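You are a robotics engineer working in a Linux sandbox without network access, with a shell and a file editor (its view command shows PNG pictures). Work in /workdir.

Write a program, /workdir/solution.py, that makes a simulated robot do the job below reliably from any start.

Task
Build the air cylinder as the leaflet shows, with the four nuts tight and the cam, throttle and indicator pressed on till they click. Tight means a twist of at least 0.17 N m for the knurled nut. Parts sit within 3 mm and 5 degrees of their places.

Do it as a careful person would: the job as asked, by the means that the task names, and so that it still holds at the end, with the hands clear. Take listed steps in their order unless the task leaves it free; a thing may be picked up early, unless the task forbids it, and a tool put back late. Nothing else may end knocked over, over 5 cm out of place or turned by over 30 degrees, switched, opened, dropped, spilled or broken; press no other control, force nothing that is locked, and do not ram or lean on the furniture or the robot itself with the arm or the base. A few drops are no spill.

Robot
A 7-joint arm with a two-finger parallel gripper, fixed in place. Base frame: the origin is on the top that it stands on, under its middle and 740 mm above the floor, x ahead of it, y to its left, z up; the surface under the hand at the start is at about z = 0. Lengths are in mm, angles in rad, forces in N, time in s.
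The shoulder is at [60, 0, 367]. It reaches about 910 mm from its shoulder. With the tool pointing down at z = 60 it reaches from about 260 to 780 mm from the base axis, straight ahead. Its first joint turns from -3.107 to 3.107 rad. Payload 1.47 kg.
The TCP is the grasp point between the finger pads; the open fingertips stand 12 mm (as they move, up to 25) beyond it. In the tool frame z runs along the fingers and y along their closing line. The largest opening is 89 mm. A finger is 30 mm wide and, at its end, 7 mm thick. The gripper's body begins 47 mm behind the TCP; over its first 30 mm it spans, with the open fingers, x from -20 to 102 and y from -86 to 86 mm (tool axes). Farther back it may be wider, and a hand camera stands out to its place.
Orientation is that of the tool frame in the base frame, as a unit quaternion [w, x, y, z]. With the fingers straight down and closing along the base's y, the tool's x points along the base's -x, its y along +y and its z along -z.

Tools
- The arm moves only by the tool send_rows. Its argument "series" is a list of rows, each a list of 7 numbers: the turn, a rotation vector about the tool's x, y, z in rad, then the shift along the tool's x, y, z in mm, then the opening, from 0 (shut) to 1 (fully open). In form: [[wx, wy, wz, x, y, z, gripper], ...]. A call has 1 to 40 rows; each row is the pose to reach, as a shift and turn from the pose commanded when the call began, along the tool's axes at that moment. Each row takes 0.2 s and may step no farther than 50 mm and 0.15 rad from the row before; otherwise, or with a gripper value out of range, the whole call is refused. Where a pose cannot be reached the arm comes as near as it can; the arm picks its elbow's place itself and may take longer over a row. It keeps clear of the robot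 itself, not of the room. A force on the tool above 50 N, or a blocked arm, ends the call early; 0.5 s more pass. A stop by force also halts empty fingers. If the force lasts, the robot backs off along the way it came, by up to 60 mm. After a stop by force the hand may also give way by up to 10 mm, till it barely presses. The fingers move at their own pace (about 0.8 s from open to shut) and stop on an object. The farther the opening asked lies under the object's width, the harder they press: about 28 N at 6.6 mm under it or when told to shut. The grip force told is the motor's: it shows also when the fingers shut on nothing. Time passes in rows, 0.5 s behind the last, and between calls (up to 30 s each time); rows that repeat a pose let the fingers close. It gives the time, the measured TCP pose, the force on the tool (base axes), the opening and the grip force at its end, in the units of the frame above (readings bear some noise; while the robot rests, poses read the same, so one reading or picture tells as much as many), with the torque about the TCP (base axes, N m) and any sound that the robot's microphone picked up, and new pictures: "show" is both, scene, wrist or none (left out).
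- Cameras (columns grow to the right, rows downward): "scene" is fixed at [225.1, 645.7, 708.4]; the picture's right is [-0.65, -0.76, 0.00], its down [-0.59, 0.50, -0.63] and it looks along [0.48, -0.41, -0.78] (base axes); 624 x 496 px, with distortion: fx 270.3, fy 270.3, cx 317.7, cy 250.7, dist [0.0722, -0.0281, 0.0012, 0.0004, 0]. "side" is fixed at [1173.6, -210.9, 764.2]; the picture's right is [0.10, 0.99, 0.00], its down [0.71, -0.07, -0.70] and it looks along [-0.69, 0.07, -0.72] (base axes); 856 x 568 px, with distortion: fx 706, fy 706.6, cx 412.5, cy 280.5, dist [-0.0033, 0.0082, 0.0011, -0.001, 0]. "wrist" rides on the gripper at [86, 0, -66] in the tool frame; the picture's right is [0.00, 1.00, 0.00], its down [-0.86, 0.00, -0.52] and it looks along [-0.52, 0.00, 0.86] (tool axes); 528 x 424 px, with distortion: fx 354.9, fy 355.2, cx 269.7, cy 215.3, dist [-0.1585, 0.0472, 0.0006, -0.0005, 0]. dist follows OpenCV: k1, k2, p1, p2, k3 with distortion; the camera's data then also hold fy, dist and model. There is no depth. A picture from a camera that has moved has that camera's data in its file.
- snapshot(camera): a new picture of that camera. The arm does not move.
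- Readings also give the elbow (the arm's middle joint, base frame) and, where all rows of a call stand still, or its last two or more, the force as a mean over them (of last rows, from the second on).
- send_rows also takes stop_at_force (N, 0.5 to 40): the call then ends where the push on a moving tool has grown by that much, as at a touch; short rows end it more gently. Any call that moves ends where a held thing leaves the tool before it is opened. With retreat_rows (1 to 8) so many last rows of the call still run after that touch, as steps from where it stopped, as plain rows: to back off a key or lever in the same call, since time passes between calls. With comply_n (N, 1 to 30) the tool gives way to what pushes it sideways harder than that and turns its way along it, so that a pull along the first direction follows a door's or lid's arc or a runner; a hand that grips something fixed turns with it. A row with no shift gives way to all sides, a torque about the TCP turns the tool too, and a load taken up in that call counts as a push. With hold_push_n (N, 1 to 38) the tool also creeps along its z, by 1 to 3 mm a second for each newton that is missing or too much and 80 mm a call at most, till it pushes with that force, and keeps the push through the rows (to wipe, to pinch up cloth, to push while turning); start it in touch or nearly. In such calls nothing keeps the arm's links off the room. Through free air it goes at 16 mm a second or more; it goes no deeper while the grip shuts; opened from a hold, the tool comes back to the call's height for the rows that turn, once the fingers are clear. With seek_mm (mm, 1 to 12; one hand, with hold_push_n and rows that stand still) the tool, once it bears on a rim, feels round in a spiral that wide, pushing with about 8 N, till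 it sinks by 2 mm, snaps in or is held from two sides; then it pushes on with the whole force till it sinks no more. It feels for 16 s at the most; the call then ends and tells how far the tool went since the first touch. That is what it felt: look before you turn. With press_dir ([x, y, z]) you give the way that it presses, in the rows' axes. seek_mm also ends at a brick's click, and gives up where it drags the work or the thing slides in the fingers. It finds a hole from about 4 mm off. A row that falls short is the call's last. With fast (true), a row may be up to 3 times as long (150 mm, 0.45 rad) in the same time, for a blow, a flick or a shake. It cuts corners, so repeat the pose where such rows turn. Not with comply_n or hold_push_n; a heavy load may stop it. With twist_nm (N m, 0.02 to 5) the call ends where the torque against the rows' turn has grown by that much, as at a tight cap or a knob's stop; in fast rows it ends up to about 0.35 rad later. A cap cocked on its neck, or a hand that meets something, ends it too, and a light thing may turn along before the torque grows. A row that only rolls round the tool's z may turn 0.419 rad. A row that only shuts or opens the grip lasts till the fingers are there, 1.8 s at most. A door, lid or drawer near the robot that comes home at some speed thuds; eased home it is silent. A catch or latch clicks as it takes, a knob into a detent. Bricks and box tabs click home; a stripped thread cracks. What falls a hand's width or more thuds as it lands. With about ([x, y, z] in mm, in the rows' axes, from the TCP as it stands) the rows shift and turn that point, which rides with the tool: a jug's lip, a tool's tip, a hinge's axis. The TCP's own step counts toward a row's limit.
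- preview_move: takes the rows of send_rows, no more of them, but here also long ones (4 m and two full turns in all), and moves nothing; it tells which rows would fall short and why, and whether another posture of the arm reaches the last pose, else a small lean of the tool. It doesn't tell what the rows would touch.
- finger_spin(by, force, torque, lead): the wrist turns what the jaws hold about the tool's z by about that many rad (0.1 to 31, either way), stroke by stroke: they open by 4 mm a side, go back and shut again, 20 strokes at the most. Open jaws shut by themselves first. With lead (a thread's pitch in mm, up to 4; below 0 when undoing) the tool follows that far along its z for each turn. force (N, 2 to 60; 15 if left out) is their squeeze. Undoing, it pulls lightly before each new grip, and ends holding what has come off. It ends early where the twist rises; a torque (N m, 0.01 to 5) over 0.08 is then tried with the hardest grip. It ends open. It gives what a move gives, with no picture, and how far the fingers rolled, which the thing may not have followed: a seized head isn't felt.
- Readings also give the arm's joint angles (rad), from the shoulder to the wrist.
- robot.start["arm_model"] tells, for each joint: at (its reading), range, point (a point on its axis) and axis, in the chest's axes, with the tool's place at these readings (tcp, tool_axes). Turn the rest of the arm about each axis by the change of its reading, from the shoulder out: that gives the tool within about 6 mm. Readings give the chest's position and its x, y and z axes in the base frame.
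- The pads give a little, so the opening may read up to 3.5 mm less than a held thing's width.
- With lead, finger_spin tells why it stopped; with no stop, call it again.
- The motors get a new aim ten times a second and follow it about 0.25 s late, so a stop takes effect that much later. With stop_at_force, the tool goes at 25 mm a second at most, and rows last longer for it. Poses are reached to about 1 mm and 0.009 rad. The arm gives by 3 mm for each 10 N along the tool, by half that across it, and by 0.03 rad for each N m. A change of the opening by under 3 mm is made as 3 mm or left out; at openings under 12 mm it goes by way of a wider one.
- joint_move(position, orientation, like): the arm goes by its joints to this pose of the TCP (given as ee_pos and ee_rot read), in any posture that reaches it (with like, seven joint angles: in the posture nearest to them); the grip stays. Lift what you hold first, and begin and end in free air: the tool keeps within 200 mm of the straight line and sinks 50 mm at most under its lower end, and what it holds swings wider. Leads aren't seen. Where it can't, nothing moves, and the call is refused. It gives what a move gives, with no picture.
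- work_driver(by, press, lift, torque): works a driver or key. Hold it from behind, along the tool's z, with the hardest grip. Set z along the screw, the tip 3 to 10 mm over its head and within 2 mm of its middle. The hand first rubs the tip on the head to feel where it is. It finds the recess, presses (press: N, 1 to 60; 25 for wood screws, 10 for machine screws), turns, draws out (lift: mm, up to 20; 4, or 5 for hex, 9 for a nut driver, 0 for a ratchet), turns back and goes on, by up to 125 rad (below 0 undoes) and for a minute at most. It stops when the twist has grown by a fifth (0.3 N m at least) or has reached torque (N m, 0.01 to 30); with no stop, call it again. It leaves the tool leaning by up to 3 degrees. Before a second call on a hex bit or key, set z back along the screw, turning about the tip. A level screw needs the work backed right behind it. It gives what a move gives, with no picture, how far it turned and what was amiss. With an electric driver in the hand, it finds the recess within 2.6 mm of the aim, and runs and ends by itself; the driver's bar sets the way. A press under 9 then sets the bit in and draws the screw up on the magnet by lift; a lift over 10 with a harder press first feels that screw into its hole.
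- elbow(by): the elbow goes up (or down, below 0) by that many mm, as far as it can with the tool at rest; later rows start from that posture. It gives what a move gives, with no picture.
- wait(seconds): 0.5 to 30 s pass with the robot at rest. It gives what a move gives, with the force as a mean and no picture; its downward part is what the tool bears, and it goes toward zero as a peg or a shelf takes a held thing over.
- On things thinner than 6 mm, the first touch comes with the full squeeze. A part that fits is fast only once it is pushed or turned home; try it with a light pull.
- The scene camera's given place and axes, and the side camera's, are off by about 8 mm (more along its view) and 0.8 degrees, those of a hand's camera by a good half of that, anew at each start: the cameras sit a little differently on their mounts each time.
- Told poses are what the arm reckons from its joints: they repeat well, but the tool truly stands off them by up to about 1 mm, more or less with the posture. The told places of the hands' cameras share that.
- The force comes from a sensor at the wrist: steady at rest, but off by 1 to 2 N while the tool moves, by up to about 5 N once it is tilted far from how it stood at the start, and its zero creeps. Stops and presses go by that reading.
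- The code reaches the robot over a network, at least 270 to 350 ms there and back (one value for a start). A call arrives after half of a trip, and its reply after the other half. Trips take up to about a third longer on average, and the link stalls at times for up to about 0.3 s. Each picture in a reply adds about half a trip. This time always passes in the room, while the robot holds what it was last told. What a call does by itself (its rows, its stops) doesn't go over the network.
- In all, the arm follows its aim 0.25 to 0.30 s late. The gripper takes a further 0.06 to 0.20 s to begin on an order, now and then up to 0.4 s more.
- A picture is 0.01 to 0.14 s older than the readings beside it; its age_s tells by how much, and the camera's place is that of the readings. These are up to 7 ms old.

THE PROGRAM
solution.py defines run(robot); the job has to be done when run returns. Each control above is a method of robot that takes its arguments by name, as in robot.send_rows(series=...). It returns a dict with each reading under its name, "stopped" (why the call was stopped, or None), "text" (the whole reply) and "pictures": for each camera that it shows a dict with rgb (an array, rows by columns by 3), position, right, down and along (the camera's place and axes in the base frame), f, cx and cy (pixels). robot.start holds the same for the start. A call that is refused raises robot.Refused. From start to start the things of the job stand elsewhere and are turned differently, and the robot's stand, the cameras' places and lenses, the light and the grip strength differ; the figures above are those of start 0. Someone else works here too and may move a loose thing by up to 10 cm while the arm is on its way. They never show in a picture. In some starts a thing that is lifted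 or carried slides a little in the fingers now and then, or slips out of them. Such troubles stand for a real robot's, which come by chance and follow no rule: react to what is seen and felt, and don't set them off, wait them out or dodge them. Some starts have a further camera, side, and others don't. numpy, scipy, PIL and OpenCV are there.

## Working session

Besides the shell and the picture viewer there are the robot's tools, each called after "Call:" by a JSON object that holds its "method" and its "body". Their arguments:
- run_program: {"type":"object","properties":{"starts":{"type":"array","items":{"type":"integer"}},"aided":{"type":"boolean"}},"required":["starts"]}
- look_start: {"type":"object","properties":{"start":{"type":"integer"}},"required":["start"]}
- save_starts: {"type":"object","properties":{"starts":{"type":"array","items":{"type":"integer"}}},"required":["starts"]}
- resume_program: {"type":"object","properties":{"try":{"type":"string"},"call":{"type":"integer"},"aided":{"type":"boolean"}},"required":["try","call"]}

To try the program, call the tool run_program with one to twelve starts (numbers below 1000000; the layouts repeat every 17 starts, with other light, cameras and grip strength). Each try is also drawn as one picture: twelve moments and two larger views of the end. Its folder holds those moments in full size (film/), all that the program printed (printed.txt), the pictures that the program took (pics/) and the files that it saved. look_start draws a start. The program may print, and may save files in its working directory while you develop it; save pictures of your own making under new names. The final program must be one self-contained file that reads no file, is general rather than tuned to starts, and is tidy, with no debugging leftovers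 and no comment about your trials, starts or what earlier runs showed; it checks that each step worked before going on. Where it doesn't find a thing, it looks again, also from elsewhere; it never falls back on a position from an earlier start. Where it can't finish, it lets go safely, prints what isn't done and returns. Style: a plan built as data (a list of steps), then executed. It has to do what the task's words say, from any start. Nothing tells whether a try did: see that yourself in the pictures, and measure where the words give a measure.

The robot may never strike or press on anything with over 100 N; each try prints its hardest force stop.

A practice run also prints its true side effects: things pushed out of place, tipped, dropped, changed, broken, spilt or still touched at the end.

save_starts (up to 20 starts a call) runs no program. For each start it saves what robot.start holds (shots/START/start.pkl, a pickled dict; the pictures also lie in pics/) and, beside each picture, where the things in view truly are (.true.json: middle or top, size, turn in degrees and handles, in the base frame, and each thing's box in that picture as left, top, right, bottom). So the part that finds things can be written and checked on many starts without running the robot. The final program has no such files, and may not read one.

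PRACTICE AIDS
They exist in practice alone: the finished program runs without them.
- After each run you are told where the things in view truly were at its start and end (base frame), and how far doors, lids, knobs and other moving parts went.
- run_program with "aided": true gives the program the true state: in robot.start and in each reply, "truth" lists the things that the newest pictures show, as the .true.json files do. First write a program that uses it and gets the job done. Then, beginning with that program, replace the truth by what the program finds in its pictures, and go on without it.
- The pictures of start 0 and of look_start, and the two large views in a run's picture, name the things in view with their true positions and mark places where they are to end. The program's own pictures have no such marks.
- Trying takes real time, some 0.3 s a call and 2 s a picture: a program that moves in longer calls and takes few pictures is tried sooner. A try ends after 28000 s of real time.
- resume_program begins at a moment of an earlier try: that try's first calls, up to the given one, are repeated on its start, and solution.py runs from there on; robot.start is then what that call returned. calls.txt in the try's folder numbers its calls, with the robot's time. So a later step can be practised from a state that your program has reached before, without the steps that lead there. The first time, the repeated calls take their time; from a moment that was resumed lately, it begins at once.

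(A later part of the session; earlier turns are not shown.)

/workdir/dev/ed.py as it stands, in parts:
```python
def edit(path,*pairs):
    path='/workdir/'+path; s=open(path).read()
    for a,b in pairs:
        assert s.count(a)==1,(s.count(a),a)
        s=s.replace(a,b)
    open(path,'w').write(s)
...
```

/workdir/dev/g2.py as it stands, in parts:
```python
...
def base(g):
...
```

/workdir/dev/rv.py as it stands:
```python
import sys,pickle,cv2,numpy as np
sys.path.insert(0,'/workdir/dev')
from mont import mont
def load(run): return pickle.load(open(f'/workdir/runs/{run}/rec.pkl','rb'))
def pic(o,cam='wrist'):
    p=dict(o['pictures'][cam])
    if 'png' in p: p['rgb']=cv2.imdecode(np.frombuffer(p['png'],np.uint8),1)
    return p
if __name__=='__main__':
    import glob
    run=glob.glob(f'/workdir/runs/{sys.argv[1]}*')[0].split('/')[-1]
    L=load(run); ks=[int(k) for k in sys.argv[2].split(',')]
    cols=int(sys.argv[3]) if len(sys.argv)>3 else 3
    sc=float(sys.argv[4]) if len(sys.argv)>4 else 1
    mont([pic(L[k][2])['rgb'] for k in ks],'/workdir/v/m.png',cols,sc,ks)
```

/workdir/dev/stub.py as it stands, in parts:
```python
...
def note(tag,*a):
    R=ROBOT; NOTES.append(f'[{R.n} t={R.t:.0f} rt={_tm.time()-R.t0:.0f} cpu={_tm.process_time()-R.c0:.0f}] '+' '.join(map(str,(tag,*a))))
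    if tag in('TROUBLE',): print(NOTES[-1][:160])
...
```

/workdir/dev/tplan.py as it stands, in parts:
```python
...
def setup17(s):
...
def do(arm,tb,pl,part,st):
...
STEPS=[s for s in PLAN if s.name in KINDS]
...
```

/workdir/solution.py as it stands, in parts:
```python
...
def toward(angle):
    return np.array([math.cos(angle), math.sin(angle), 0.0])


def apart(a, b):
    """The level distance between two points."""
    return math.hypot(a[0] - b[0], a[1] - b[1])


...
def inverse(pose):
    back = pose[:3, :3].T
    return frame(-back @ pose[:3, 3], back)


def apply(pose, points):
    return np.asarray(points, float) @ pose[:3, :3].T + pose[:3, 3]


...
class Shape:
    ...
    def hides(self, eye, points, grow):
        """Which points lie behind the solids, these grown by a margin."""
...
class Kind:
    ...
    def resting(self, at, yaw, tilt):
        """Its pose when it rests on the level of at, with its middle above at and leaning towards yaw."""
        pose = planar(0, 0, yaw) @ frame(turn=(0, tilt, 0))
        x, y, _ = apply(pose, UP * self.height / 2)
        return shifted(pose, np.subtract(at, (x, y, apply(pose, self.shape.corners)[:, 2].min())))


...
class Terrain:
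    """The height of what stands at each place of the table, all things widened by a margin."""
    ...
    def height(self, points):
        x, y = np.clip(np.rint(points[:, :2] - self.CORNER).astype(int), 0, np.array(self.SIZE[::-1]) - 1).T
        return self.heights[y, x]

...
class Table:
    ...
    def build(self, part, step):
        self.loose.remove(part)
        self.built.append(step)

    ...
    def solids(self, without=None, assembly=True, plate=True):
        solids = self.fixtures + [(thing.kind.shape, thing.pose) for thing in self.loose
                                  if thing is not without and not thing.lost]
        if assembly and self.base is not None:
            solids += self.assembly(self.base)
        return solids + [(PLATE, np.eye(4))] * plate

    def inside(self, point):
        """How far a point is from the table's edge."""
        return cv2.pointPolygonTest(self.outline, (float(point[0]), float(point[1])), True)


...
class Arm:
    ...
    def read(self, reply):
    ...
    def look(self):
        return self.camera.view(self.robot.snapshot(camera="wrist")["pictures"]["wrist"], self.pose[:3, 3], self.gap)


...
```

View /workdir/runs/028_start282/film.png

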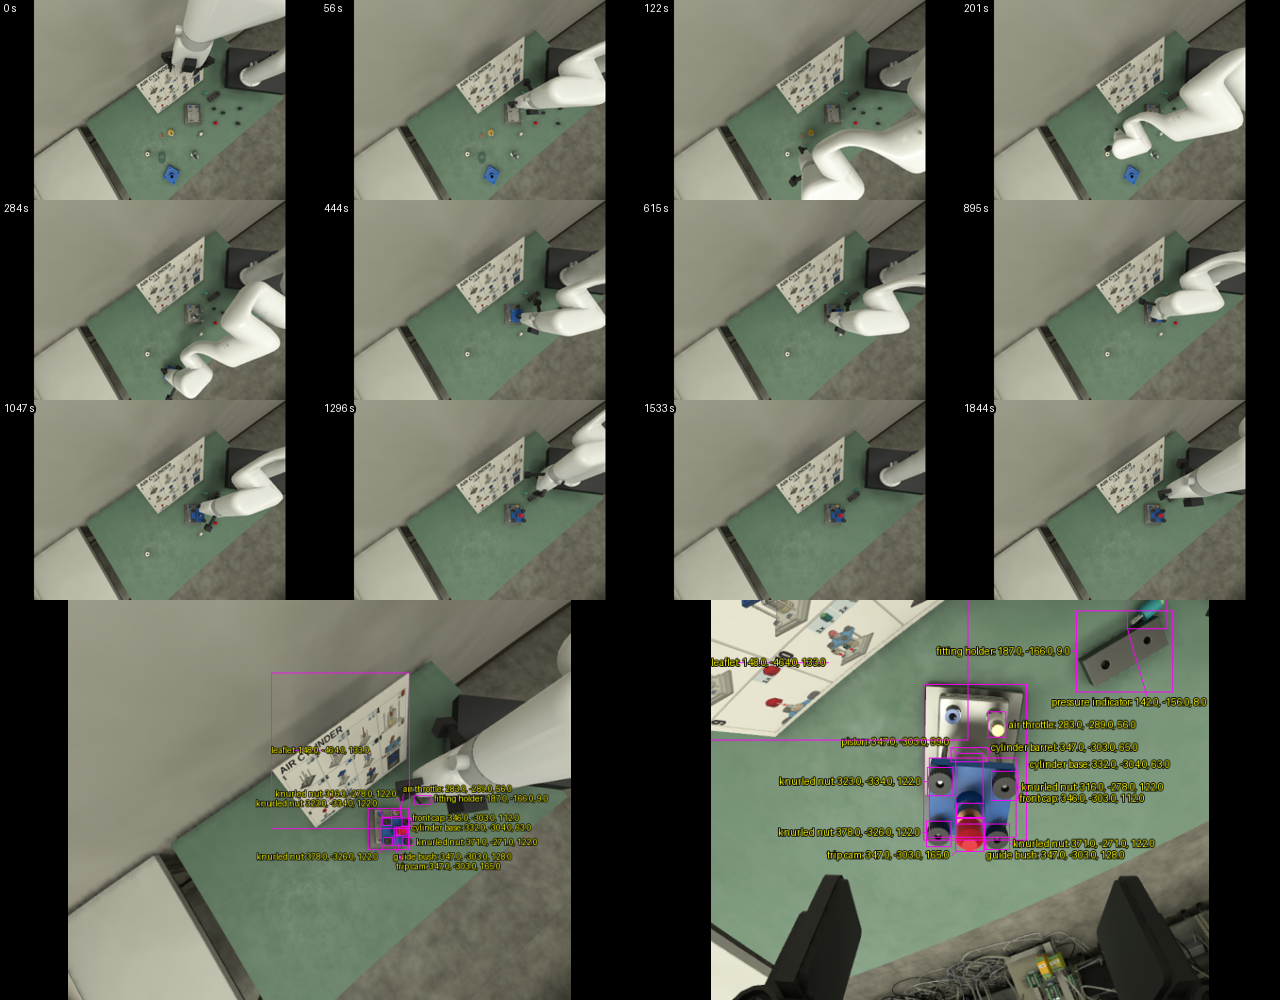

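```bash
cd /workdir; ls runs/028_start282; ls runs/028_start282/pics | tail -60 | tr '\n' ' '; echo; sed -n 490,720p runs/028_start282/calls.txt | cut -c1-200
```

```text
calls.txt
film
film.png
pics
printed.txt
solution.py
696_wrist.json 696_wrist.png 699_wrist.json 699_wrist.png 701_wrist.json 701_wrist.png 703_wrist.json 703_wrist.png 705_wrist.json 705_wrist.png 711_wrist.json 711_wrist.png 712_wrist.json 712_wrist.png 714_wrist.json 714_wrist.png 716_wrist.json 716_wrist.png 719_wrist.json 719_wrist.png 723_wrist.json 723_wrist.png 727_wrist.json 727_wrist.png 730_wrist.json 730_wrist.png 732_wrist.json 732_wrist.png 734_wrist.json 734_wrist.png 736_wrist.json 736_wrist.png 740_wrist.json 740_wrist.png 741_wrist.json 741_wrist.png 743_wrist.json 743_wrist.png 745_wrist.json 745_wrist.png 747_wrist.json 747_wrist.png 751_wrist.json 751_wrist.png 756_wrist.json 756_wrist.png 759_wrist.json 759_wrist.png 761_wrist.json 761_wrist.png 763_wrist.json 763_wrist.png 765_wrist.json 765_wrist.png 773_wrist.json 773_wrist.png 775_wrist.json 775_wrist.png 777_wrist.json 777_wrist.png 
490 1221.5 s send_rows
491 1221.8 s snapshot
492 1224.2 s send_rows
493 1231.1 s send_rows
494 1231.4 s snapshot
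495 1233.7 s send_rows
496 1235.1 s send_rows
497 1236.5 s send_rows
498 1236.8 s snapshot
499 1242.6 s send_rows
500 1248.3 s send_rows
501 1248.6 s snapshot
502 1250.5 s send_rows
503 1253.1 s send_rows
504 1254.8 s send_rows
505 1256.5 s send_rows
506 1256.9 s snapshot
507 1261.5 s send_rows
508 1270.4 s send_rows
509 1273.5 s send_rows
510 1277.0 s send_rows
511 1278.0 s send_rows
512 1280.2 s send_rows
513 1280.6 s snapshot
514 1285.0 s send_rows
515 1288.3 s joint_move
516 1296.1 s send_rows
517 1296.4 s snapshot
518 1298.8 s send_rows
519 1305.7 s send_rows
520 1306.1 s snapshot
521 1307.7 s send_rows
522 1309.2 s send_rows
523 1309.5 s snapshot
524 1341.4 s send_rows
525 1342.7 s send_rows
526 1374.4 s send_rows
527 1375.7 s send_rows
528 1380.4 s send_rows
529 1382.0 s joint_move
530 1385.7 s send_rows
531 1386.1 s snapshot
532 1387.2 s snapshot
533 1390.9 s send_rows
534 1391.2 s snapshot
535 1393.9 s send_rows
536 1394.2 s snapshot
537 1398.9 s send_rows
538 1399.2 s snapshot
539 1404.6 s send_rows
540 1404.9 s snapshot
541 1407.1 s send_rows
542 1412.4 s send_rows
543 1415.5 s send_rows
544 1415.8 s snapshot
545 1418.1 s send_rows
546 1420.0 s send_rows
547 1420.4 s snapshot
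548 1424.0 s send_rows
549 1424.3 s snapshot
550 1429.1 s send_rows
551 1429.5 s snapshot
552 1438.4 s send_rows
553 1438.8 s snapshot
554 1444.7 s send_rows
555 1445.0 s snapshot
556 1451.3 s send_rows
557 1451.7 s snapshot
558 1457.6 s send_rows
559 1458.9 s joint_move
560 1462.4 s send_rows
561 1463.7 s send_rows
562 1467.5 s send_rows
563 1467.8 s snapshot
564 1469.0 s snapshot
565 1472.2 s send_rows
566 1472.7 s snapshot
567 1475.0 s send_rows
568 1475.4 s snapshot
569 1482.3 s send_rows
570 1482.6 s snapshot
571 1488.5 s send_rows
572 1489.7 s joint_move
573 1495.6 s send_rows
574 1496.0 s snapshot
575 1498.1 s send_rows
576 1503.5 s send_rows
577 1506.7 s send_rows
578 1507.1 s snapshot
579 1509.3 s send_rows
580 1511.2 s send_rows
581 1511.5 s snapshot
582 1515.3 s send_rows
583 1515.6 s snapshot
584 1517.9 s send_rows
585 1518.3 s snapshot
586 1526.4 s send_rows
587 1526.7 s snapshot
588 1532.7 s send_rows
589 1533.9 s joint_move
590 1537.5 s send_rows
591 1538.8 s send_rows
592 1542.6 s send_rows
593 1542.9 s snapshot
594 1544.1 s snapshot
595 1547.4 s send_rows
596 1547.7 s snapshot
597 1550.0 s send_rows
598 1550.3 s snapshot
599 1558.2 s send_rows
600 1558.6 s snapshot
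601 1564.5 s send_rows
602 1565.7 s joint_move
603 1572.8 s send_rows
604 1573.2 s snapshot
605 1575.3 s send_rows
606 1580.7 s send_rows
607 1584.0 s send_rows
608 1584.3 s snapshot
609 1586.8 s send_rows
610 1588.6 s send_rows
611 1589.0 s snapshot
612 1592.7 s send_rows
613 1593.0 s snapshot
614 1595.3 s send_rows
615 1595.7 s snapshot
616 1600.2 s send_rows
617 1600.5 s snapshot
618 1605.2 s send_rows
619 1606.5 s send_rows
620 1609.5 s send_rows
621 1609.8 s snapshot
622 1611.0 s snapshot
623 1614.4 s send_rows
624 1614.7 s snapshot
625 1617.3 s send_rows
626 1617.6 s snapshot
627 1625.2 s send_rows
628 1625.6 s snapshot
629 1631.6 s send_rows
630 1632.7 s joint_move
631 1639.6 s send_rows
632 1639.9 s snapshot
633 1642.1 s send_rows
634 1647.4 s send_rows
635 1650.7 s send_rows
636 1651.1 s snapshot
637 1653.4 s send_rows
638 1655.3 s send_rows
639 1655.6 s snapshot
640 1659.5 s send_rows
641 1659.8 s snapshot
642 1662.0 s send_rows
643 1662.4 s snapshot
644 1670.3 s send_rows
645 1670.6 s snapshot
646 1676.4 s send_rows
647 1677.6 s joint_move
648 1681.3 s send_rows
649 1682.7 s send_rows
650 1686.4 s send_rows
651 1686.8 s snapshot
652 1688.0 s snapshot
653 1691.2 s send_rows
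654 1691.7 s snapshot
655 1693.9 s send_rows
656 1694.2 s snapshot
657 1700.8 s send_rows
658 1701.1 s snapshot
659 1707.1 s send_rows
660 1708.3 s joint_move
661 1715.2 s send_rows
662 1715.6 s snapshot
663 1718.0 s send_rows
664 1723.3 s send_rows
665 1726.4 s send_rows
666 1726.7 s snapshot
667 1729.2 s send_rows
668 1731.1 s send_rows
669 1731.4 s snapshot
670 1735.1 s send_rows
671 1735.5 s snapshot
672 1737.8 s send_rows
673 1738.2 s snapshot
674 1742.8 s send_rows
675 1743.1 s snapshot
676 1746.4 s send_rows
677 1747.8 s send_rows
678 1750.8 s send_rows
679 1751.1 s snapshot
680 1752.3 s snapshot
681 1755.7 s send_rows
682 1756.0 s snapshot
683 1758.2 s send_rows
684 1758.5 s snapshot
685 1766.7 s send_rows
686 1766.9 s snapshot
687 1773.0 s send_rows
688 1774.0 s joint_move
689 1781.6 s send_rows
690 1782.0 s snapshot
691 1784.5 s send_rows
692 1789.8 s send_rows
693 1793.2 s send_rows
694 1793.5 s snapshot
695 1796.0 s send_rows
696 1797.9 s send_rows
697 1798.2 s snapshot
698 1801.8 s send_rows
699 1802.1 s snapshot
700 1804.4 s send_rows
701 1804.7 s snapshot
702 1812.8 s send_rows
703 1813.0 s snapshot
704 1819.0 s send_rows
705 1820.1 s joint_move
706 1824.1 s send_rows
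707 1825.5 s send_rows
708 1826.8 s send_rows
709 1828.1 s send_rows
710 1832.0 s send_rows
711 1832.3 s snapshot
712 1836.8 s send_rows
713 1837.2 s snapshot
714 1841.7 s send_rows
715 1842.0 s snapshot
716 1843.5 s send_rows
```

```bash
cd /workdir; ls runs/028_start282/pics/*.png | sed 's/.*\///' | tr '\n' ' ' | cut -c1-3000; echo; cat runs/028_start282/pics/777_wrist.json | head -50; cat dev/replay.py; cat dev/h_rec.py; cat dev/stub.py
```

```text
000_scene.png 000_side.png 000_wrist.png 008_wrist.png 010_wrist.png 013_wrist.png 015_wrist.png 018_wrist.png 020_wrist.png 023_wrist.png 026_wrist.png 028_wrist.png 031_wrist.png 033_wrist.png 036_wrist.png 042_wrist.png 046_wrist.png 051_wrist.png 059_wrist.png 063_wrist.png 068_wrist.png 072_wrist.png 078_wrist.png 080_wrist.png 084_wrist.png 089_wrist.png 092_wrist.png 099_wrist.png 101_wrist.png 105_wrist.png 109_wrist.png 113_wrist.png 119_wrist.png 121_wrist.png 125_wrist.png 129_wrist.png 133_wrist.png 140_wrist.png 142_wrist.png 146_wrist.png 150_wrist.png 158_wrist.png 161_wrist.png 166_wrist.png 169_wrist.png 175_wrist.png 177_wrist.png 180_wrist.png 185_wrist.png 188_wrist.png 228_wrist.png 230_wrist.png 234_wrist.png 238_wrist.png 241_wrist.png 279_wrist.png 284_wrist.png 287_wrist.png 291_wrist.png 294_wrist.png 332_wrist.png 336_wrist.png 339_wrist.png 344_wrist.png 351_wrist.png 354_wrist.png 358_wrist.png 361_wrist.png 399_wrist.png 401_wrist.png 414_wrist.png 422_wrist.png 429_wrist.png 439_wrist.png 447_wrist.png 454_wrist.png 461_wrist.png 469_wrist.png 472_wrist.png 476_wrist.png 483_wrist.png 487_wrist.png 491_wrist.png 494_wrist.png 501_wrist.png 505_wrist.png 508_wrist.png 512_wrist.png 516_wrist.png 523_wrist.png 529_wrist.png 531_wrist.png 534_wrist.png 538_wrist.png 545_wrist.png 549_wrist.png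 553_wrist.png 556_wrist.png 561_wrist.png 568_wrist.png 573_wrist.png 576_wrist.png 579_wrist.png 588_wrist.png 589_wrist.png 591_wrist.png 593_wrist.png 595_wrist.png 597_wrist.png 601_wrist.png 604_wrist.png 606_wrist.png 608_wrist.png 610_wrist.png 612_wrist.png 615_wrist.png 621_wrist.png 622_wrist.png 624_wrist.png 626_wrist.png 628_wrist.png 632_wrist.png 636_wrist.png 639_wrist.png 641_wrist.png 643_wrist.png 645_wrist.png 652_wrist.png 653_wrist.png 655_wrist.png 657_wrist.png 659_wrist.png 663_wrist.png 667_wrist.png 670_wrist.png 672_wrist.png 674_wrist.png 676_wrist.png 680_wrist.png 681_wrist.png 684_wrist.png 686_wrist.png 688_wrist.png 692_wrist.png 696_wrist.png 699_wrist.png 701_wrist.png 703_wrist.png 705_wrist.png 711_wrist.png 712_wrist.png 714_wrist.png 716_wrist.png 719_wrist.png 723_wrist.png 727_wrist.png 730_wrist.png 732_wrist.png 734_wrist.png 736_wrist.png 740_wrist.png 741_wrist.png 743_wrist.png 745_wrist.png 747_wrist.png 751_wrist.png 756_wrist.png 759_wrist.png 761_wrist.png 763_wrist.png 765_wrist.png 773_wrist.png 775_wrist.png 777_wrist.png 

{"position": [192.0, -333.2, 340.6], "right": [-0.1944, 0.9809, 0.002], "down": [0.8381, 0.165, 0.52], "along": [0.5097, 0.1028, -0.8542], "f": 354.9, "cx": 269.7, "cy": 215.3, "fy": 355.2, "dist": [-0.1585, 0.0472, 0.0006, -0.0005, 0], "model": "radial", "age_s": 0.024}"""Replay a recorded run with the program that made it; hooks may be set on the module before go()."""
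import sys,glob,os,types,textwrap,re,time
sys.path.insert(0,'/workdir/dev')
from rv import load,pic,mont
import numpy as np
class End(BaseException): pass
class Fake:
    class Refused(Exception): pass
    def __init__(s,L,upto=None): s.L=L; s.start=L[0][2]; s.n=0; s.t=0; s.t0=time.time(); s.c0=0; s.upto=upto or len(L)-1; s.log=L
    def __getattr__(s,name):
        def call(**kw):
            if s.n>=s.upto: raise End()
            s.n+=1; was,kw0,o=s.L[s.n]; assert was==name,(s.n,was,name)
            if isinstance(o,str): raise s.Refused(o)
            if o.get('pictures'): o=dict(o,pictures={c:pic(o,c) for c in o['pictures']})
            if name=='snapshot': s.truth=o.get('truth')
            s.t=o.get('t',s.t); return o
        return call
def module(run):
    run=glob.glob(f'/workdir/runs/{run}*')[0].split('/')[-1]
    m=types.ModuleType('sol'); sys.modules['sol']=m; exec(compile(open(f'/workdir/runs/{run}/solution.py').read(),'sol','exec'),m.__dict__); m.RUN=run
    return m
def method(m,file,name):
    s=open('/workdir/src/'+file).read(); i=s.index(f'    def {name}('); j=re.search(r'\n(    def |    # -|\S)',s[i+10:]); d={}
    exec(textwrap.dedent(s[i:i+10+j.start()] if j else s[i:]),m.__dict__,d); return d[name]
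def go(m,upto=None):
    m.ROBOT=Fake(load(m.RUN),upto)
    try: m._run(m.ROBOT)
    except End: pass


# ---- development harness
import pickle as _pk, time as _tm, traceback as _tb
REPLAY = None
LIMIT_S, LIMIT_CALLS = 3000, 1200
class Watchdog(BaseException): pass
class Rec:
    def __init__(s, robot):
        s._r = robot; s.Refused = robot.Refused; s.start = robot.start; s.old = []; s.t0 = _tm.time(); s.n = 0; s.t = 0
        if REPLAY:
            old = _pk.load(open(f'/workdir/runs/{REPLAY[0]}/rec.pkl', 'rb')); k = 0
            for e in old:
                if isinstance(e[2], dict):
                    for p in e[2].get('pictures', {}).values():
                        if 'png' in p: p['rgb'] = cv2.imdecode(np.frombuffer(p['png'], np.uint8), 1)
                s.old.append(e)
                if len(s.old) > 1 and isinstance(e[2], dict): k += 1
                if k == REPLAY[1]: break
            s.start = s.old.pop(0)[2]
        s.log = [('start', {}, s.start)]
    def __getattr__(s, name):
        def call(**kw):
            if _tm.time() - s.t0 > LIMIT_S or s.n > LIMIT_CALLS: raise Watchdog()
            if s.old:
                was, kw0, o = s.old.pop(0)
                assert was == name, f'replay differs at {s.n + 1}: {was} vs {name}'
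                if isinstance(o, str):
                    s.log.append((name, kw0, o)); raise s.Refused(o)
                kw = kw0
            else:
                try: o = getattr(s._r, name)(**kw)
                except s.Refused as e:
                    s.log.append((name, kw, 'REFUSED ' + str(e))); raise
            s.n += 1; s.t = o.get('t', s.t); s.log.append((name, kw, o)); return o
        return call
    def save(s):
        for _, _, o in s.log:
            if isinstance(o, dict):
                for p in o.get('pictures', {}).values():
                    if not isinstance(p['rgb'], bytes): p['png'] = p.get('png') or cv2.imencode('.png', p['rgb'])[1].tobytes(); p['rgb'] = b''
        _pk.dump(s.log, open('rec.pkl', 'wb'))
np.set_printoptions(precision=2, suppress=True, linewidth=200)

ROBOT=None; NOTES=[]
def note(tag,*a):
    R=ROBOT; NOTES.append(f'[{R.n} t={R.t:.0f} rt={_tm.time()-R.t0:.0f} cpu={_tm.process_time()-R.c0:.0f}] '+' '.join(map(str,(tag,*a))))
    if tag in('TROUBLE',): print(NOTES[-1][:160])
def tname(t): return t['name'].split()[-1]
def lasttruth():
    return next((e[2].get('truth',[]) for e in ROBOT.log[::-1] if isinstance(e[2],dict) and e[0]=='snapshot'),[])
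_run=run
def run(robot):
    global ROBOT
    ROBOT=Rec(robot); ROBOT.c0=_tm.process_time()
    try: _run(ROBOT)
    except BaseException: _tb.print_exc(); NOTES.append(_tb.format_exc())
    open('notes.txt','w').write('\n'.join(NOTES)+'\n'); print(f'calls {ROBOT.n} t {ROBOT.t:.0f} rt {_tm.time()-ROBOT.t0:.0f}')
    ROBOT.save()
```

```bash
cd /workdir; cat > dev/pm.py <<'E'
import sys,glob,cv2,numpy as np
run=glob.glob(f'/workdir/runs/{sys.argv[1]}*')[0]; ks=sys.argv[2].split(','); cols=int(sys.argv[3]); sc=float(sys.argv[4])
ims=[]
for k in ks:
    im=cv2.imread(f'{run}/pics/{int(k):03d}_wrist.png'); im=cv2.resize(im,None,fx=sc,fy=sc,interpolation=cv2.INTER_AREA)
    cv2.putText(im,k,(5,18),0,0.6,(0,255,255),2); ims.append(im)
while len(ims)%cols: ims.append(ims[0]*0)
cv2.imwrite('/workdir/v/m.png',np.vstack([np.hstack(ims[i:i+cols]) for i in range(0,len(ims),cols)]))
E
python dev/pm.py 028_start282 523,529,531,534,538,545,549,553,556,561,568,573,576,579,588,591 4 0.7
```

```text
(no output)
```

View /workdir/v/m.png

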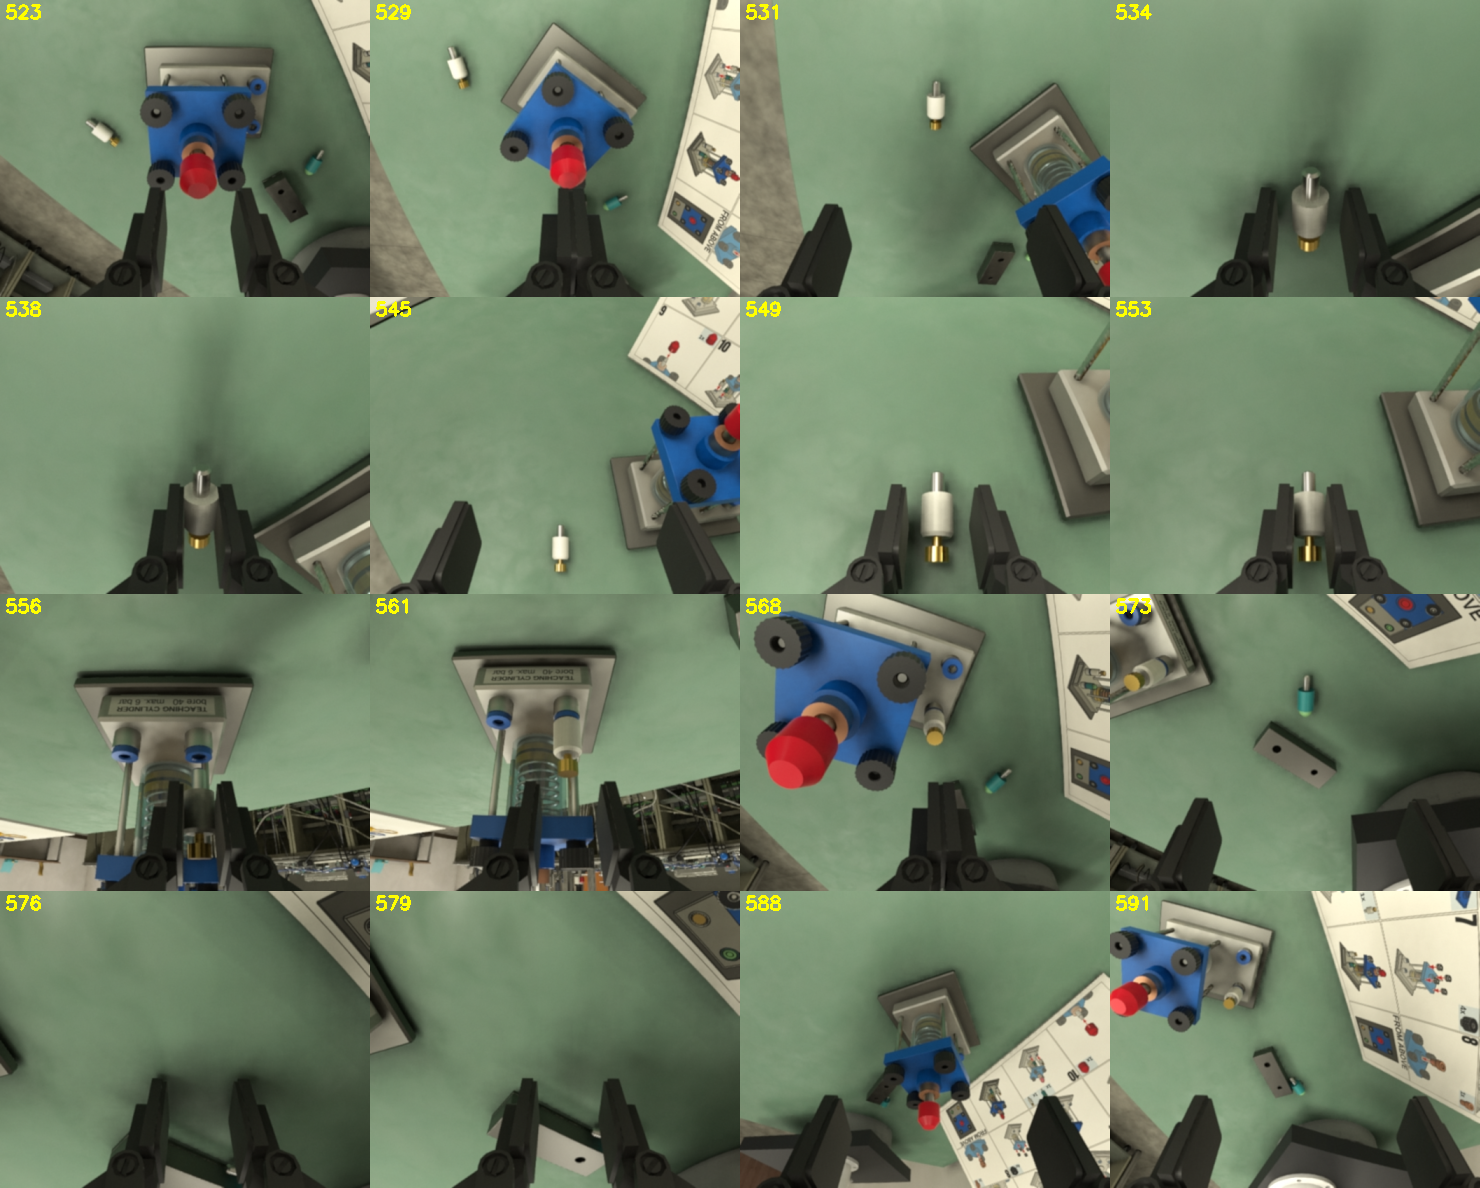

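```bash
cd /workdir; python dev/pm.py 028_start282 593,595,597,601,604,606,608,610,612,615,626,628,632,636,639,641 4 0.7
```

```text
(no output)
```

View /workdir/v/m.png

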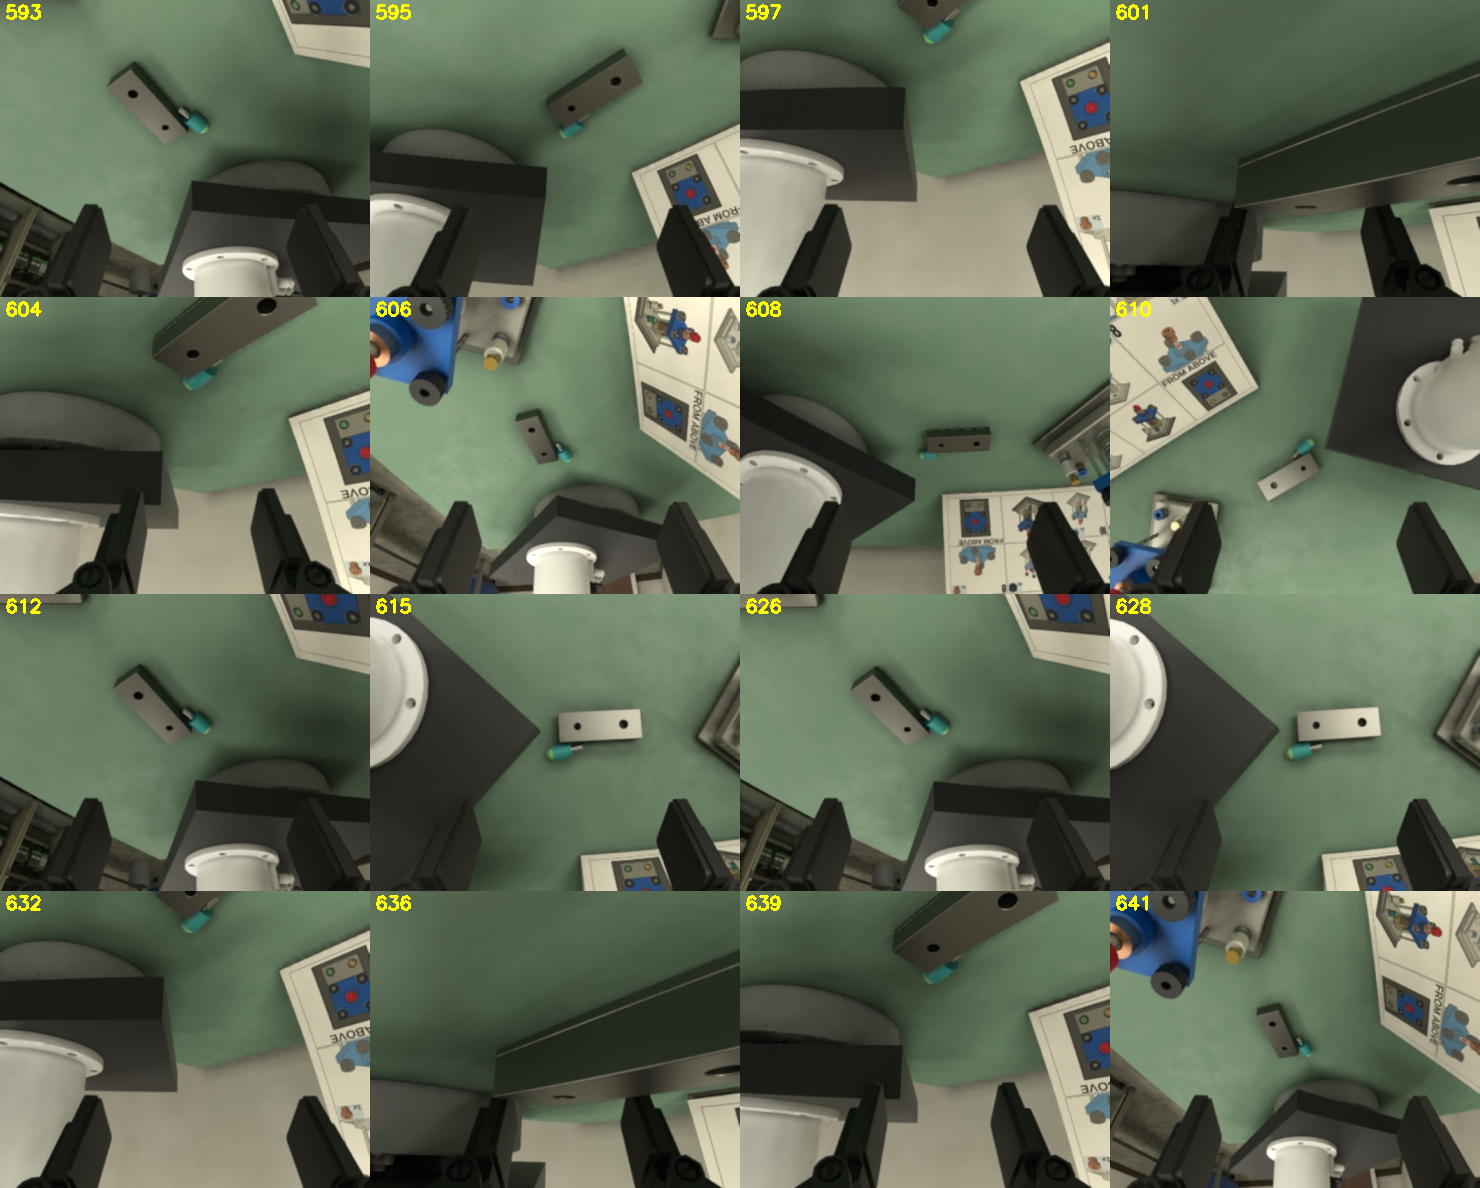

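```bash
cd /workdir; grep -n "DEV" src/*.py | cut -c1-220; cat dev/tplan.py; cat dev/ed.py; grep -n "def spot" -A24 src/p7_look.py
```

```text
src/p4_find.py:205:                    found[-1].info = np.round((merit, share, match, len(shares)), 2)  # DEV
src/p4_find.py:268:    note("leaflet", merit, found)  # DEV
src/p5_arm.py:145:            note("REFUSED joint_move", self.joints)  # DEV
src/p6_plan.py:97:                note("ease", ease) if ease is not EASY else None  # DEV
src/p7_look.py:49:        note("fixtures", match)  # DEV
src/p7_look.py:75:        note("calib", len(sightings), found)  # DEV
src/p7_look.py:85:            note("stock", name, [(thing.middle.round(), np.round(thing.info, 2)) for thing in found[:kind.count + 1]])  # DEV
src/p7_look.py:127:                    note("examined", part.name, guess.middle, guess.info, [(one.middle, round(tilt_of(one.pose), 2), one.info) for one in found])  # DEV
src/p7_look.py:155:                note("knocked", thing.name, thing.middle)  # DEV
src/p7_look.py:186:        note("spot", part.name, Thing(part.name, pose).middle - part.middle, round(tilt_of(pose) - tilt_of(part.pose), 2), round(_, 2), seen)  # DEV
src/p7_look.py:196:        note("base", found)  # DEV
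src/p7_look.py:206:            note("refind", [(round(match, 2), (inverse(table.base) @ pose)[:3, 3]) for match, pose in sightings[:2]])  # DEV
src/p7_look.py:227:        note("held", still, moved, round(shift, 1))  # DEV
src/p7_look.py:242:                note("seated", step.name, found)  # DEV
src/p8_job.py:92:        note("not taken", arm.stopped, arm.gap)  # DEV
src/p8_job.py:104:        note("H", held[:3, 3], move.held[:3, 3], arm.gap)  # DEV
src/p8_job.py:149:            note("probe", apply(inverse(table.base), (arm.pose @ self.move.held)[:3, 3]), arm.force)  # DEV
src/p8_job.py:152:                note("push", apply(inverse(table.base), (arm.pose @ self.move.held)[:3, 3]), arm.force)  # DEV
src/p8_job.py:155:                note("seek", apply(inverse(table.base), (arm.pose @ self.move.held)[:3, 3]), arm.force, arm.stopped)  # DEV
src/p8_job.py:168:            note("move", step.name, self.arm.kinematics.polar(move.pick), self.arm.kinematics.polar(move.place), move.final)  # DEV
src/p8_job.py:224:            note("stroke", round(turned, 2), astray, arm.force, arm.gap, arm.joints, arm.stopped[:40])  # DEV
src/p8_job.py:240:        note("twist", rod, turned, self.arm.stopped, self.arm.gap)  # DEV
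src/p8_job.py:286:        note("touch", arm.pose[2, 3] - touch[2, 3], arm.force)  # DEV
src/p8_job.py:289:            note("pressed", arm.pose[2, 3] - touch[2, 3], arm.force, arm.clicks)  # DEV
src/p8_job.py:341:                note("TROUBLE", trouble)  # DEV
src/p8_job.py:390:        note("DONE", str(step), trouble)  # DEV
exec(open('/workdir/dev/cases.py').read())
sys.path.insert(0,'/workdir')
from tab import truth
LEAF={8:(419,-250,180),12:(223,-363,135),13:(207,-513,138),16:(200,-480,135)}
OUTL={}
for run in RUNS: OUTL[int(run.split('start')[1])%17]=run
def setup17(s):
    r=R_(); r.start=pickle.load(open(f'/workdir/shots/{s}/start.pkl','rb')); arm=Arm(r); tb=Table()
    arm.aim=hand_pose((420,0,400),0); arm.joints=arm.kinematics.solve(arm.aim)
    T=truth(s); lf=LEAF.get(s)
    for t in T:
        n=t['name'].split()[-1]; x,y,_=t['centre']; yaw=math.radians(t['yaw'])
        if n=='base': tb.base=planar(x,y,yaw)@planar(0,15)
        elif n=='leaflet': lf=(x,y,t['yaw'])
        else: tb.loose.append(Thing(n,KINDS[n].resting((x,y,0),yaw,math.radians(t['tilt']))))
    L=planar(lf[0],lf[1],math.radians(lf[2]))@planar(0,-96); tb.fixtures.append((LEAFLET,L))
    if s in OUTL: tb.outline=outline_of(OUTL[s]); tb.fixtures.append((WALL,wall_behind(L,tb.outline)))
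    else:
        pts=np.array([t.middle[:2] for t in tb.loose]); pts=np.vstack([pts+100*toward(a)[:2] for a in np.arange(8)*math.pi/4])
        tb.outline=cv2.convexHull(pts.astype(np.float32))
    return arm,tb,Planner(arm,tb)
def at_ease(self,plan,lack):
    for k,self.ease in enumerate(EASES):
        found=plan(); self.used=['',' STRETCH',' ODD',' STRAIN'][k]
        if found is not None: break
    self.ease=EASY
    if found is None: raise Trouble(lack)
    return found
Planner.at_ease=at_ease
def do(arm,tb,pl,part,st):
    out=[]
    for k in range(5):
        t0=time.time()
        try: m=pl.next_move(part,st)
        except Trouble: out.append(f'FAIL at {part.middle.round()} r{arm.kinematics.polar(part.pose)[0]:.0f} tilt {tilt_of(part.pose):.2f} ({time.time()-t0:.1f}s)'); break
        a,b=arm.kinematics.polar(m.pick),arm.kinematics.polar(m.place)
        out.append(f'[r{a[0]:.0f} psi{a[3]:.1f} p{math.degrees(a[4]):.0f} w{m.width} e{np.linalg.norm(m.entry-m.pick):.0f} -> r{b[0]:.0f} psi{b[3]:.1f} p{math.degrees(b[4]):.0f}{pl.used} {time.time()-t0:.1f}s]')
        arm.aim=raised(m.place,50); arm.joints=arm.kinematics.solve(arm.aim,arm.kinematics.solve(m.place)); part.pose=m.place@m.held
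        if m.final: break
        part.pose=rested(part.kind,part.pose)
    return out
STEPS=[s for s in PLAN if s.name in KINDS]
if __name__=='__main__':
  mode=sys.argv[1]
  for s in map(int,sys.argv[2:]):
    arm,tb,pl=setup17(s); print('---',s,flush=True); rng=np.random.default_rng(s)
    for st in STEPS:
        part=min((t for t in tb.loose if t.name==st.name),key=lambda t:apart(t.middle,tb.base[:3,3])); tag=''
        if mode!='plain':
            for n in range(400):
                at=part.middle*(1,1,0)+toward(rng.uniform(0,7))*rng.uniform(50,100)
                if Terrain(tb.solids(without=part),int(part.kind.height/2+25-n/8)).height(at[None])[0]==0 and tb.inside(at)>30 and np.linalg.norm(at)<850: break
            tilt=rng.choice(part.kind.tilts) if mode=='fall' else part.kind.tilts[0]; tag=f'({tilt})'
            part.pose=part.kind.resting(at,rng.uniform(0,7),math.radians(tilt))
        out=do(arm,tb,pl,part,st)
        if len(out)>1 or ' p0 ' not in out[0]: print('  ',st.name,tag,*out,flush=True)
        part.lost=False; tb.build(part,st)
def edit(path,*pairs):
    path='/workdir/'+path; s=open(path).read()
    for a,b in pairs:
        assert s.count(a)==1,(s.count(a),a)
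        s=s.replace(a,b)
    open(path,'w').write(s)
def between(path,a,b,new):
    path='/workdir/'+path; s=open(path).read(); assert s.count(a)==1,(s.count(a),a)
    i=s.index(a); j=s.index(b,i+1) if b else len(s)
    open(path,'w').write(s[:i]+new+s[j:])
169:    def spot(self, part, close):
170-        """Correct a part's pose from where the hand is now. False if the picture does not show it about there."""
171-        view, kind = self.arm.look(), part.kind
172-
173-        def fits(thing):
174-            turned_over = thing.pose[:3, 2] @ part.pose[:3, 2] < -0.9  # which only a close picture can tell
175-            return apart(thing.middle, part.middle) < 15 and (close or not turned_over)
176-
177-        def rated(start, handicap):
178-            pose, match = refine(kind, start, [view], 2.0 if close else 3.0)
179-            share = self.coverage(view, part, pose)
180-            merit = match + (0.6 if share is None else share)
181-            return merit - handicap, match > MIN_MATCH / 2 and merit > MIN_MATCH + MIN_OVERLAP, pose
182-
183-        clear = view.clear_of(self.table.solids(without=part), part.level)
184-        others = [rated(pose, BETTER) for pose in guesses(view, clear, part.name, kind.tilts, part.level, fits)]
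185-        _, seen, pose = max([rated(part.pose, 0), *others], key=lambda one: one[0])
186-        note("spot", part.name, Thing(part.name, pose).middle - part.middle, round(tilt_of(pose) - tilt_of(part.pose), 2), round(_, 2), seen)  # DEV
187-        part.pose, part.lost = pose if seen else part.pose, not seen
188-        return seen
189-
190-    def track_base(self, view, held=()):
191-        """Correct the pose of the base, which stands loose, from a close view. False if it is not about there."""
192-        base, built = self.table.base, self.table.built
193-        shown = [(BASE, np.eye(4))] + [(CAP, step.seat) for step in built if step.name == "cap"]
```

```bash
cd /workdir; cp solution.py /tmp/final_028.py; PYTHONPATH=dev python - <<'E'
from ed import *
edit('src/p7_look.py',
('''    def spot(self, part, close):
        """Correct a part's pose from where the hand is now. False if the picture does not show it about there."""
        view, kind = self.arm.look(), part.kind

''','''    def is_hidden(self, view, part):
        """Whether another thing stands between the camera and a part."""
        return any(shape.hides(apply(inverse(pose), view.pose[:3, 3]), apply(inverse(pose), [part.middle]), 1)[0]
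                   for shape, pose in self.table.solids(without=part))

    def spot(self, part, close):
        """Correct a part's pose from where the hand is now. False if the picture does not show it about there."""
        view, kind = self.arm.look(), part.kind
        if close and self.is_hidden(view, part):  # then the fingers have to tell
            note("hidden", part.name)  # DEV
            return True

'''))
E
./mk.sh; cat > dev/tmc.py <<'E'
exec(open('/workdir/dev/tplan.py').read().split("if __name__")[0])
seed=int(sys.argv[1]); n=fails=0
for rnd in range(int(sys.argv[2])):
  for s in range(17):
    arm,tb,pl=setup17(s); rng=np.random.default_rng([seed,rnd,s])
    for st in STEPS:
        part=min((t for t in tb.loose if t.name==st.name),key=lambda t:apart(t.middle,tb.base[:3,3]))
        ter=Terrain(tb.solids(without=part,plate=False),2); p0=part.middle*(1,1,0)
        for k in range(400):
            at=p0+toward(rng.uniform(0,7))*rng.uniform(50,100)
            pose=part.kind.resting(at,rng.uniform(0,7),math.radians(part.kind.tilts[0]))
            pts=np.vstack([apply(pose,part.kind.shape.corners),at])
            if ter.height(pts).max()==0 and tb.inside(at)>15 and np.linalg.norm(at)<880: break
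        part.pose=pose; out=do(arm,tb,pl,part,st); n+=1; txt=' '.join(out); fails+='FAIL' in txt
        if 'FAIL' in txt or 'STRAIN' in txt or 'ODD' in txt: print(f'{seed} {rnd} L{s}',st.name,at.round(),txt,flush=True)
        part.lost=False; tb.build(part,st)
  print('round',rnd,n,fails,flush=True)
E
(timeout 1500 python dev/tmc.py 1 6 > /tmp/mc1.txt 2>&1 &)
```

```text
(no output)
```

Call:
{"method": "run_program", "body": {"starts": [282], "aided": true}}

```text
start 282: the program ran to its end; ended at 3114 s after 1201 calls; force stops 0; side effects: cy indicator is still touched; picture: runs/029_start282/film.png
truly, at the start (base frame, mm): cylinder base middle [332.0, -304.0, 63.0], turned -82.0 degrees; cylinder barrel middle [624.0, -478.0, 35.0], turned 108.0 degrees; piston middle [477.0, -439.0, 64.0], turned 14.0 degrees; stop sleeve middle [505.0, -495.0, 10.0], turned 58.0 degrees; return spring middle [588.0, -277.0, 22.0], turned -48.0 degrees; front cap middle [718.0, -406.0, 18.0], turned -110.0 degrees; guide bush middle [623.0, -571.0, 12.0], turned -14.0 degrees; knurled nut middle [274.0, -160.0, 9.0], turned -128.0 degrees; knurled nut middle [294.0, -99.0, 9.0], turned 118.0 degrees; knurled nut middle [351.0, -2.0, 9.0], turned -102.0 degrees; knurled nut middle [248.0, 11.0, 9.0], turned 84.0 degrees; trip cam middle [370.0, -144.0, 12.0], turned -158.0 degrees; air throttle middle [456.0, -240.0, 9.0], turned 144.0 degrees; pressure indicator middle [168.0, -234.0, 8.0], turned 81.0 degrees; leaflet middle [148.0, -464.0, 133.0], turned 135.0 degrees; fitting holder middle [187.0, -166.0, 9.0], turned 135.0 degrees
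truly, at the end (base frame, mm): cylinder base middle [332.0, -304.0, 63.0], turned -83.0 degrees; cylinder barrel middle [358.0, -406.0, 35.0], turned -49.0 degrees; piston middle [371.0, -473.0, 64.0], turned -30.0 degrees; stop sleeve middle [347.0, -303.0, 45.0], turned 84.0 degrees; return spring middle [346.0, -304.0, 57.0], turned -93.0 degrees; front cap middle [347.0, -302.0, 96.0], turned -173.0 degrees; guide bush middle [346.0, -302.0, 111.0], turned -45.0 degrees; knurled nut middle [371.0, -271.0, 122.0], turned -174.0 degrees; knurled nut middle [322.0, -334.0, 122.0], turned 58.0 degrees; knurled nut middle [378.0, -326.0, 122.0], turned 173.0 degrees; knurled nut middle [315.0, -278.0, 122.0], turned -5.0 degrees; trip cam middle [346.0, -303.0, 135.0], turned 145.0 degrees; air throttle middle [282.0, -288.0, 56.0], turned -147.0 degrees; pressure indicator middle [397.0, -175.0, 54.0], turned -86.0 degrees; fitting holder middle [187.0, -166.0, 9.0], turned 135.0 degrees; leaflet middle [148.0, -464.0, 133.0], turned 135.0 degrees
[111 t=270 rt=307 cpu=41] TROUBLE the sleeve is not in its place
[626 t=1562 rt=1587 cpu=109] TROUBLE the cam is not in its place
[699 t=1762 rt=1764 cpu=158] TROUBLE the cam is nowhere to be seen
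[772 t=1964 rt=1933 cpu=203] TROUBLE the cam is nowhere to be seen
[845 t=2167 rt=2120 cpu=250] TROUBLE the cam is nowhere to be seen
[920 t=2363 rt=2297 cpu=280] TROUBLE the cam is nowhere to be seen
[995 t=2562 rt=2466 cpu=316] TROUBLE the cam is nowhere to be seen
[1070 t=2766 rt=2630 cpu=356] TROUBLE the cam is nowhere to be seen
[1145 t=2975 rt=2780 cpu=394] TROUBLE the cam is nowhere to be seen
Gave up on 'press on: cam': the cam is nowhere to be seen.
Traceback (most recent call last):
  File "solution.py", line 1971, in run
    try: _run(ROBOT)
         ~~~~^^^^^^^
  File "solution.py", line 1904, in run
    trouble = job.perform(step)
  File "solution.py", line 1852, in perform
    step.action(self, step)
    ~~~~~~~~~~~^^^^^^^^^^^^
  File "solution.py", line 1793, in press_on
    self.bring(step)
    ~~~~~~~~~~^^^^^^
  File "solution.py", line 1691, in bring
    self.put_down(move.place)
    ~~~~~~~~~~~~~^^^^^^^^^^^^
  File "solution.py", line 1633, in put_down
    if self.feel(raised(place, 5)):
       ~~~~~~~~~^^^^^^^^^^^^^^^^^^
  File "solution.py", line 1559, in feel
    free = self.arm.go(goal, step, rest=1, stop_at_force=force)
  File "solution.py", line 869, in go
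    return self.follow([blend(self.aim, pose, k / count) for k in range(1, count + 1)] + [pose] * rest, **options)
           ~~~~~~~~~~~^^^^^^^^^^^^^^^^^^^^^^^^^^^^^^^^^^^^^^^^^^^^^^^^^^^^^^^^^^^^^^^^^^^^^^^^^^^^^^^^^^^^^^^^^^^^
  File "solution.py", line 856, in follow
    self.command(self.robot.send_rows, series=[self.row(pose) for pose in some], **options)
    ~~~~~~~~~~~~^^^^^^^^^^^^^^^^^^^^^^^^^^^^^^^^^^^^^^^^^^^^^^^^^^^^^^^^^^^^^^^^^^^^^^^^^^^
  File "solution.py", line 842, in command
    self.read(control(**arguments))
              ~~~~~~~^^^^^^^^^^^^^
  File "solution.py", line 1939, in call
    if _tm.time() - s.t0 > LIMIT_S or s.n > LIMIT_CALLS: raise Watchdog()
                                                         ^^^^^^^^^^^^^^^^
<run_path>.Watchdog
calls 1201 t 3113 rt 2883
```

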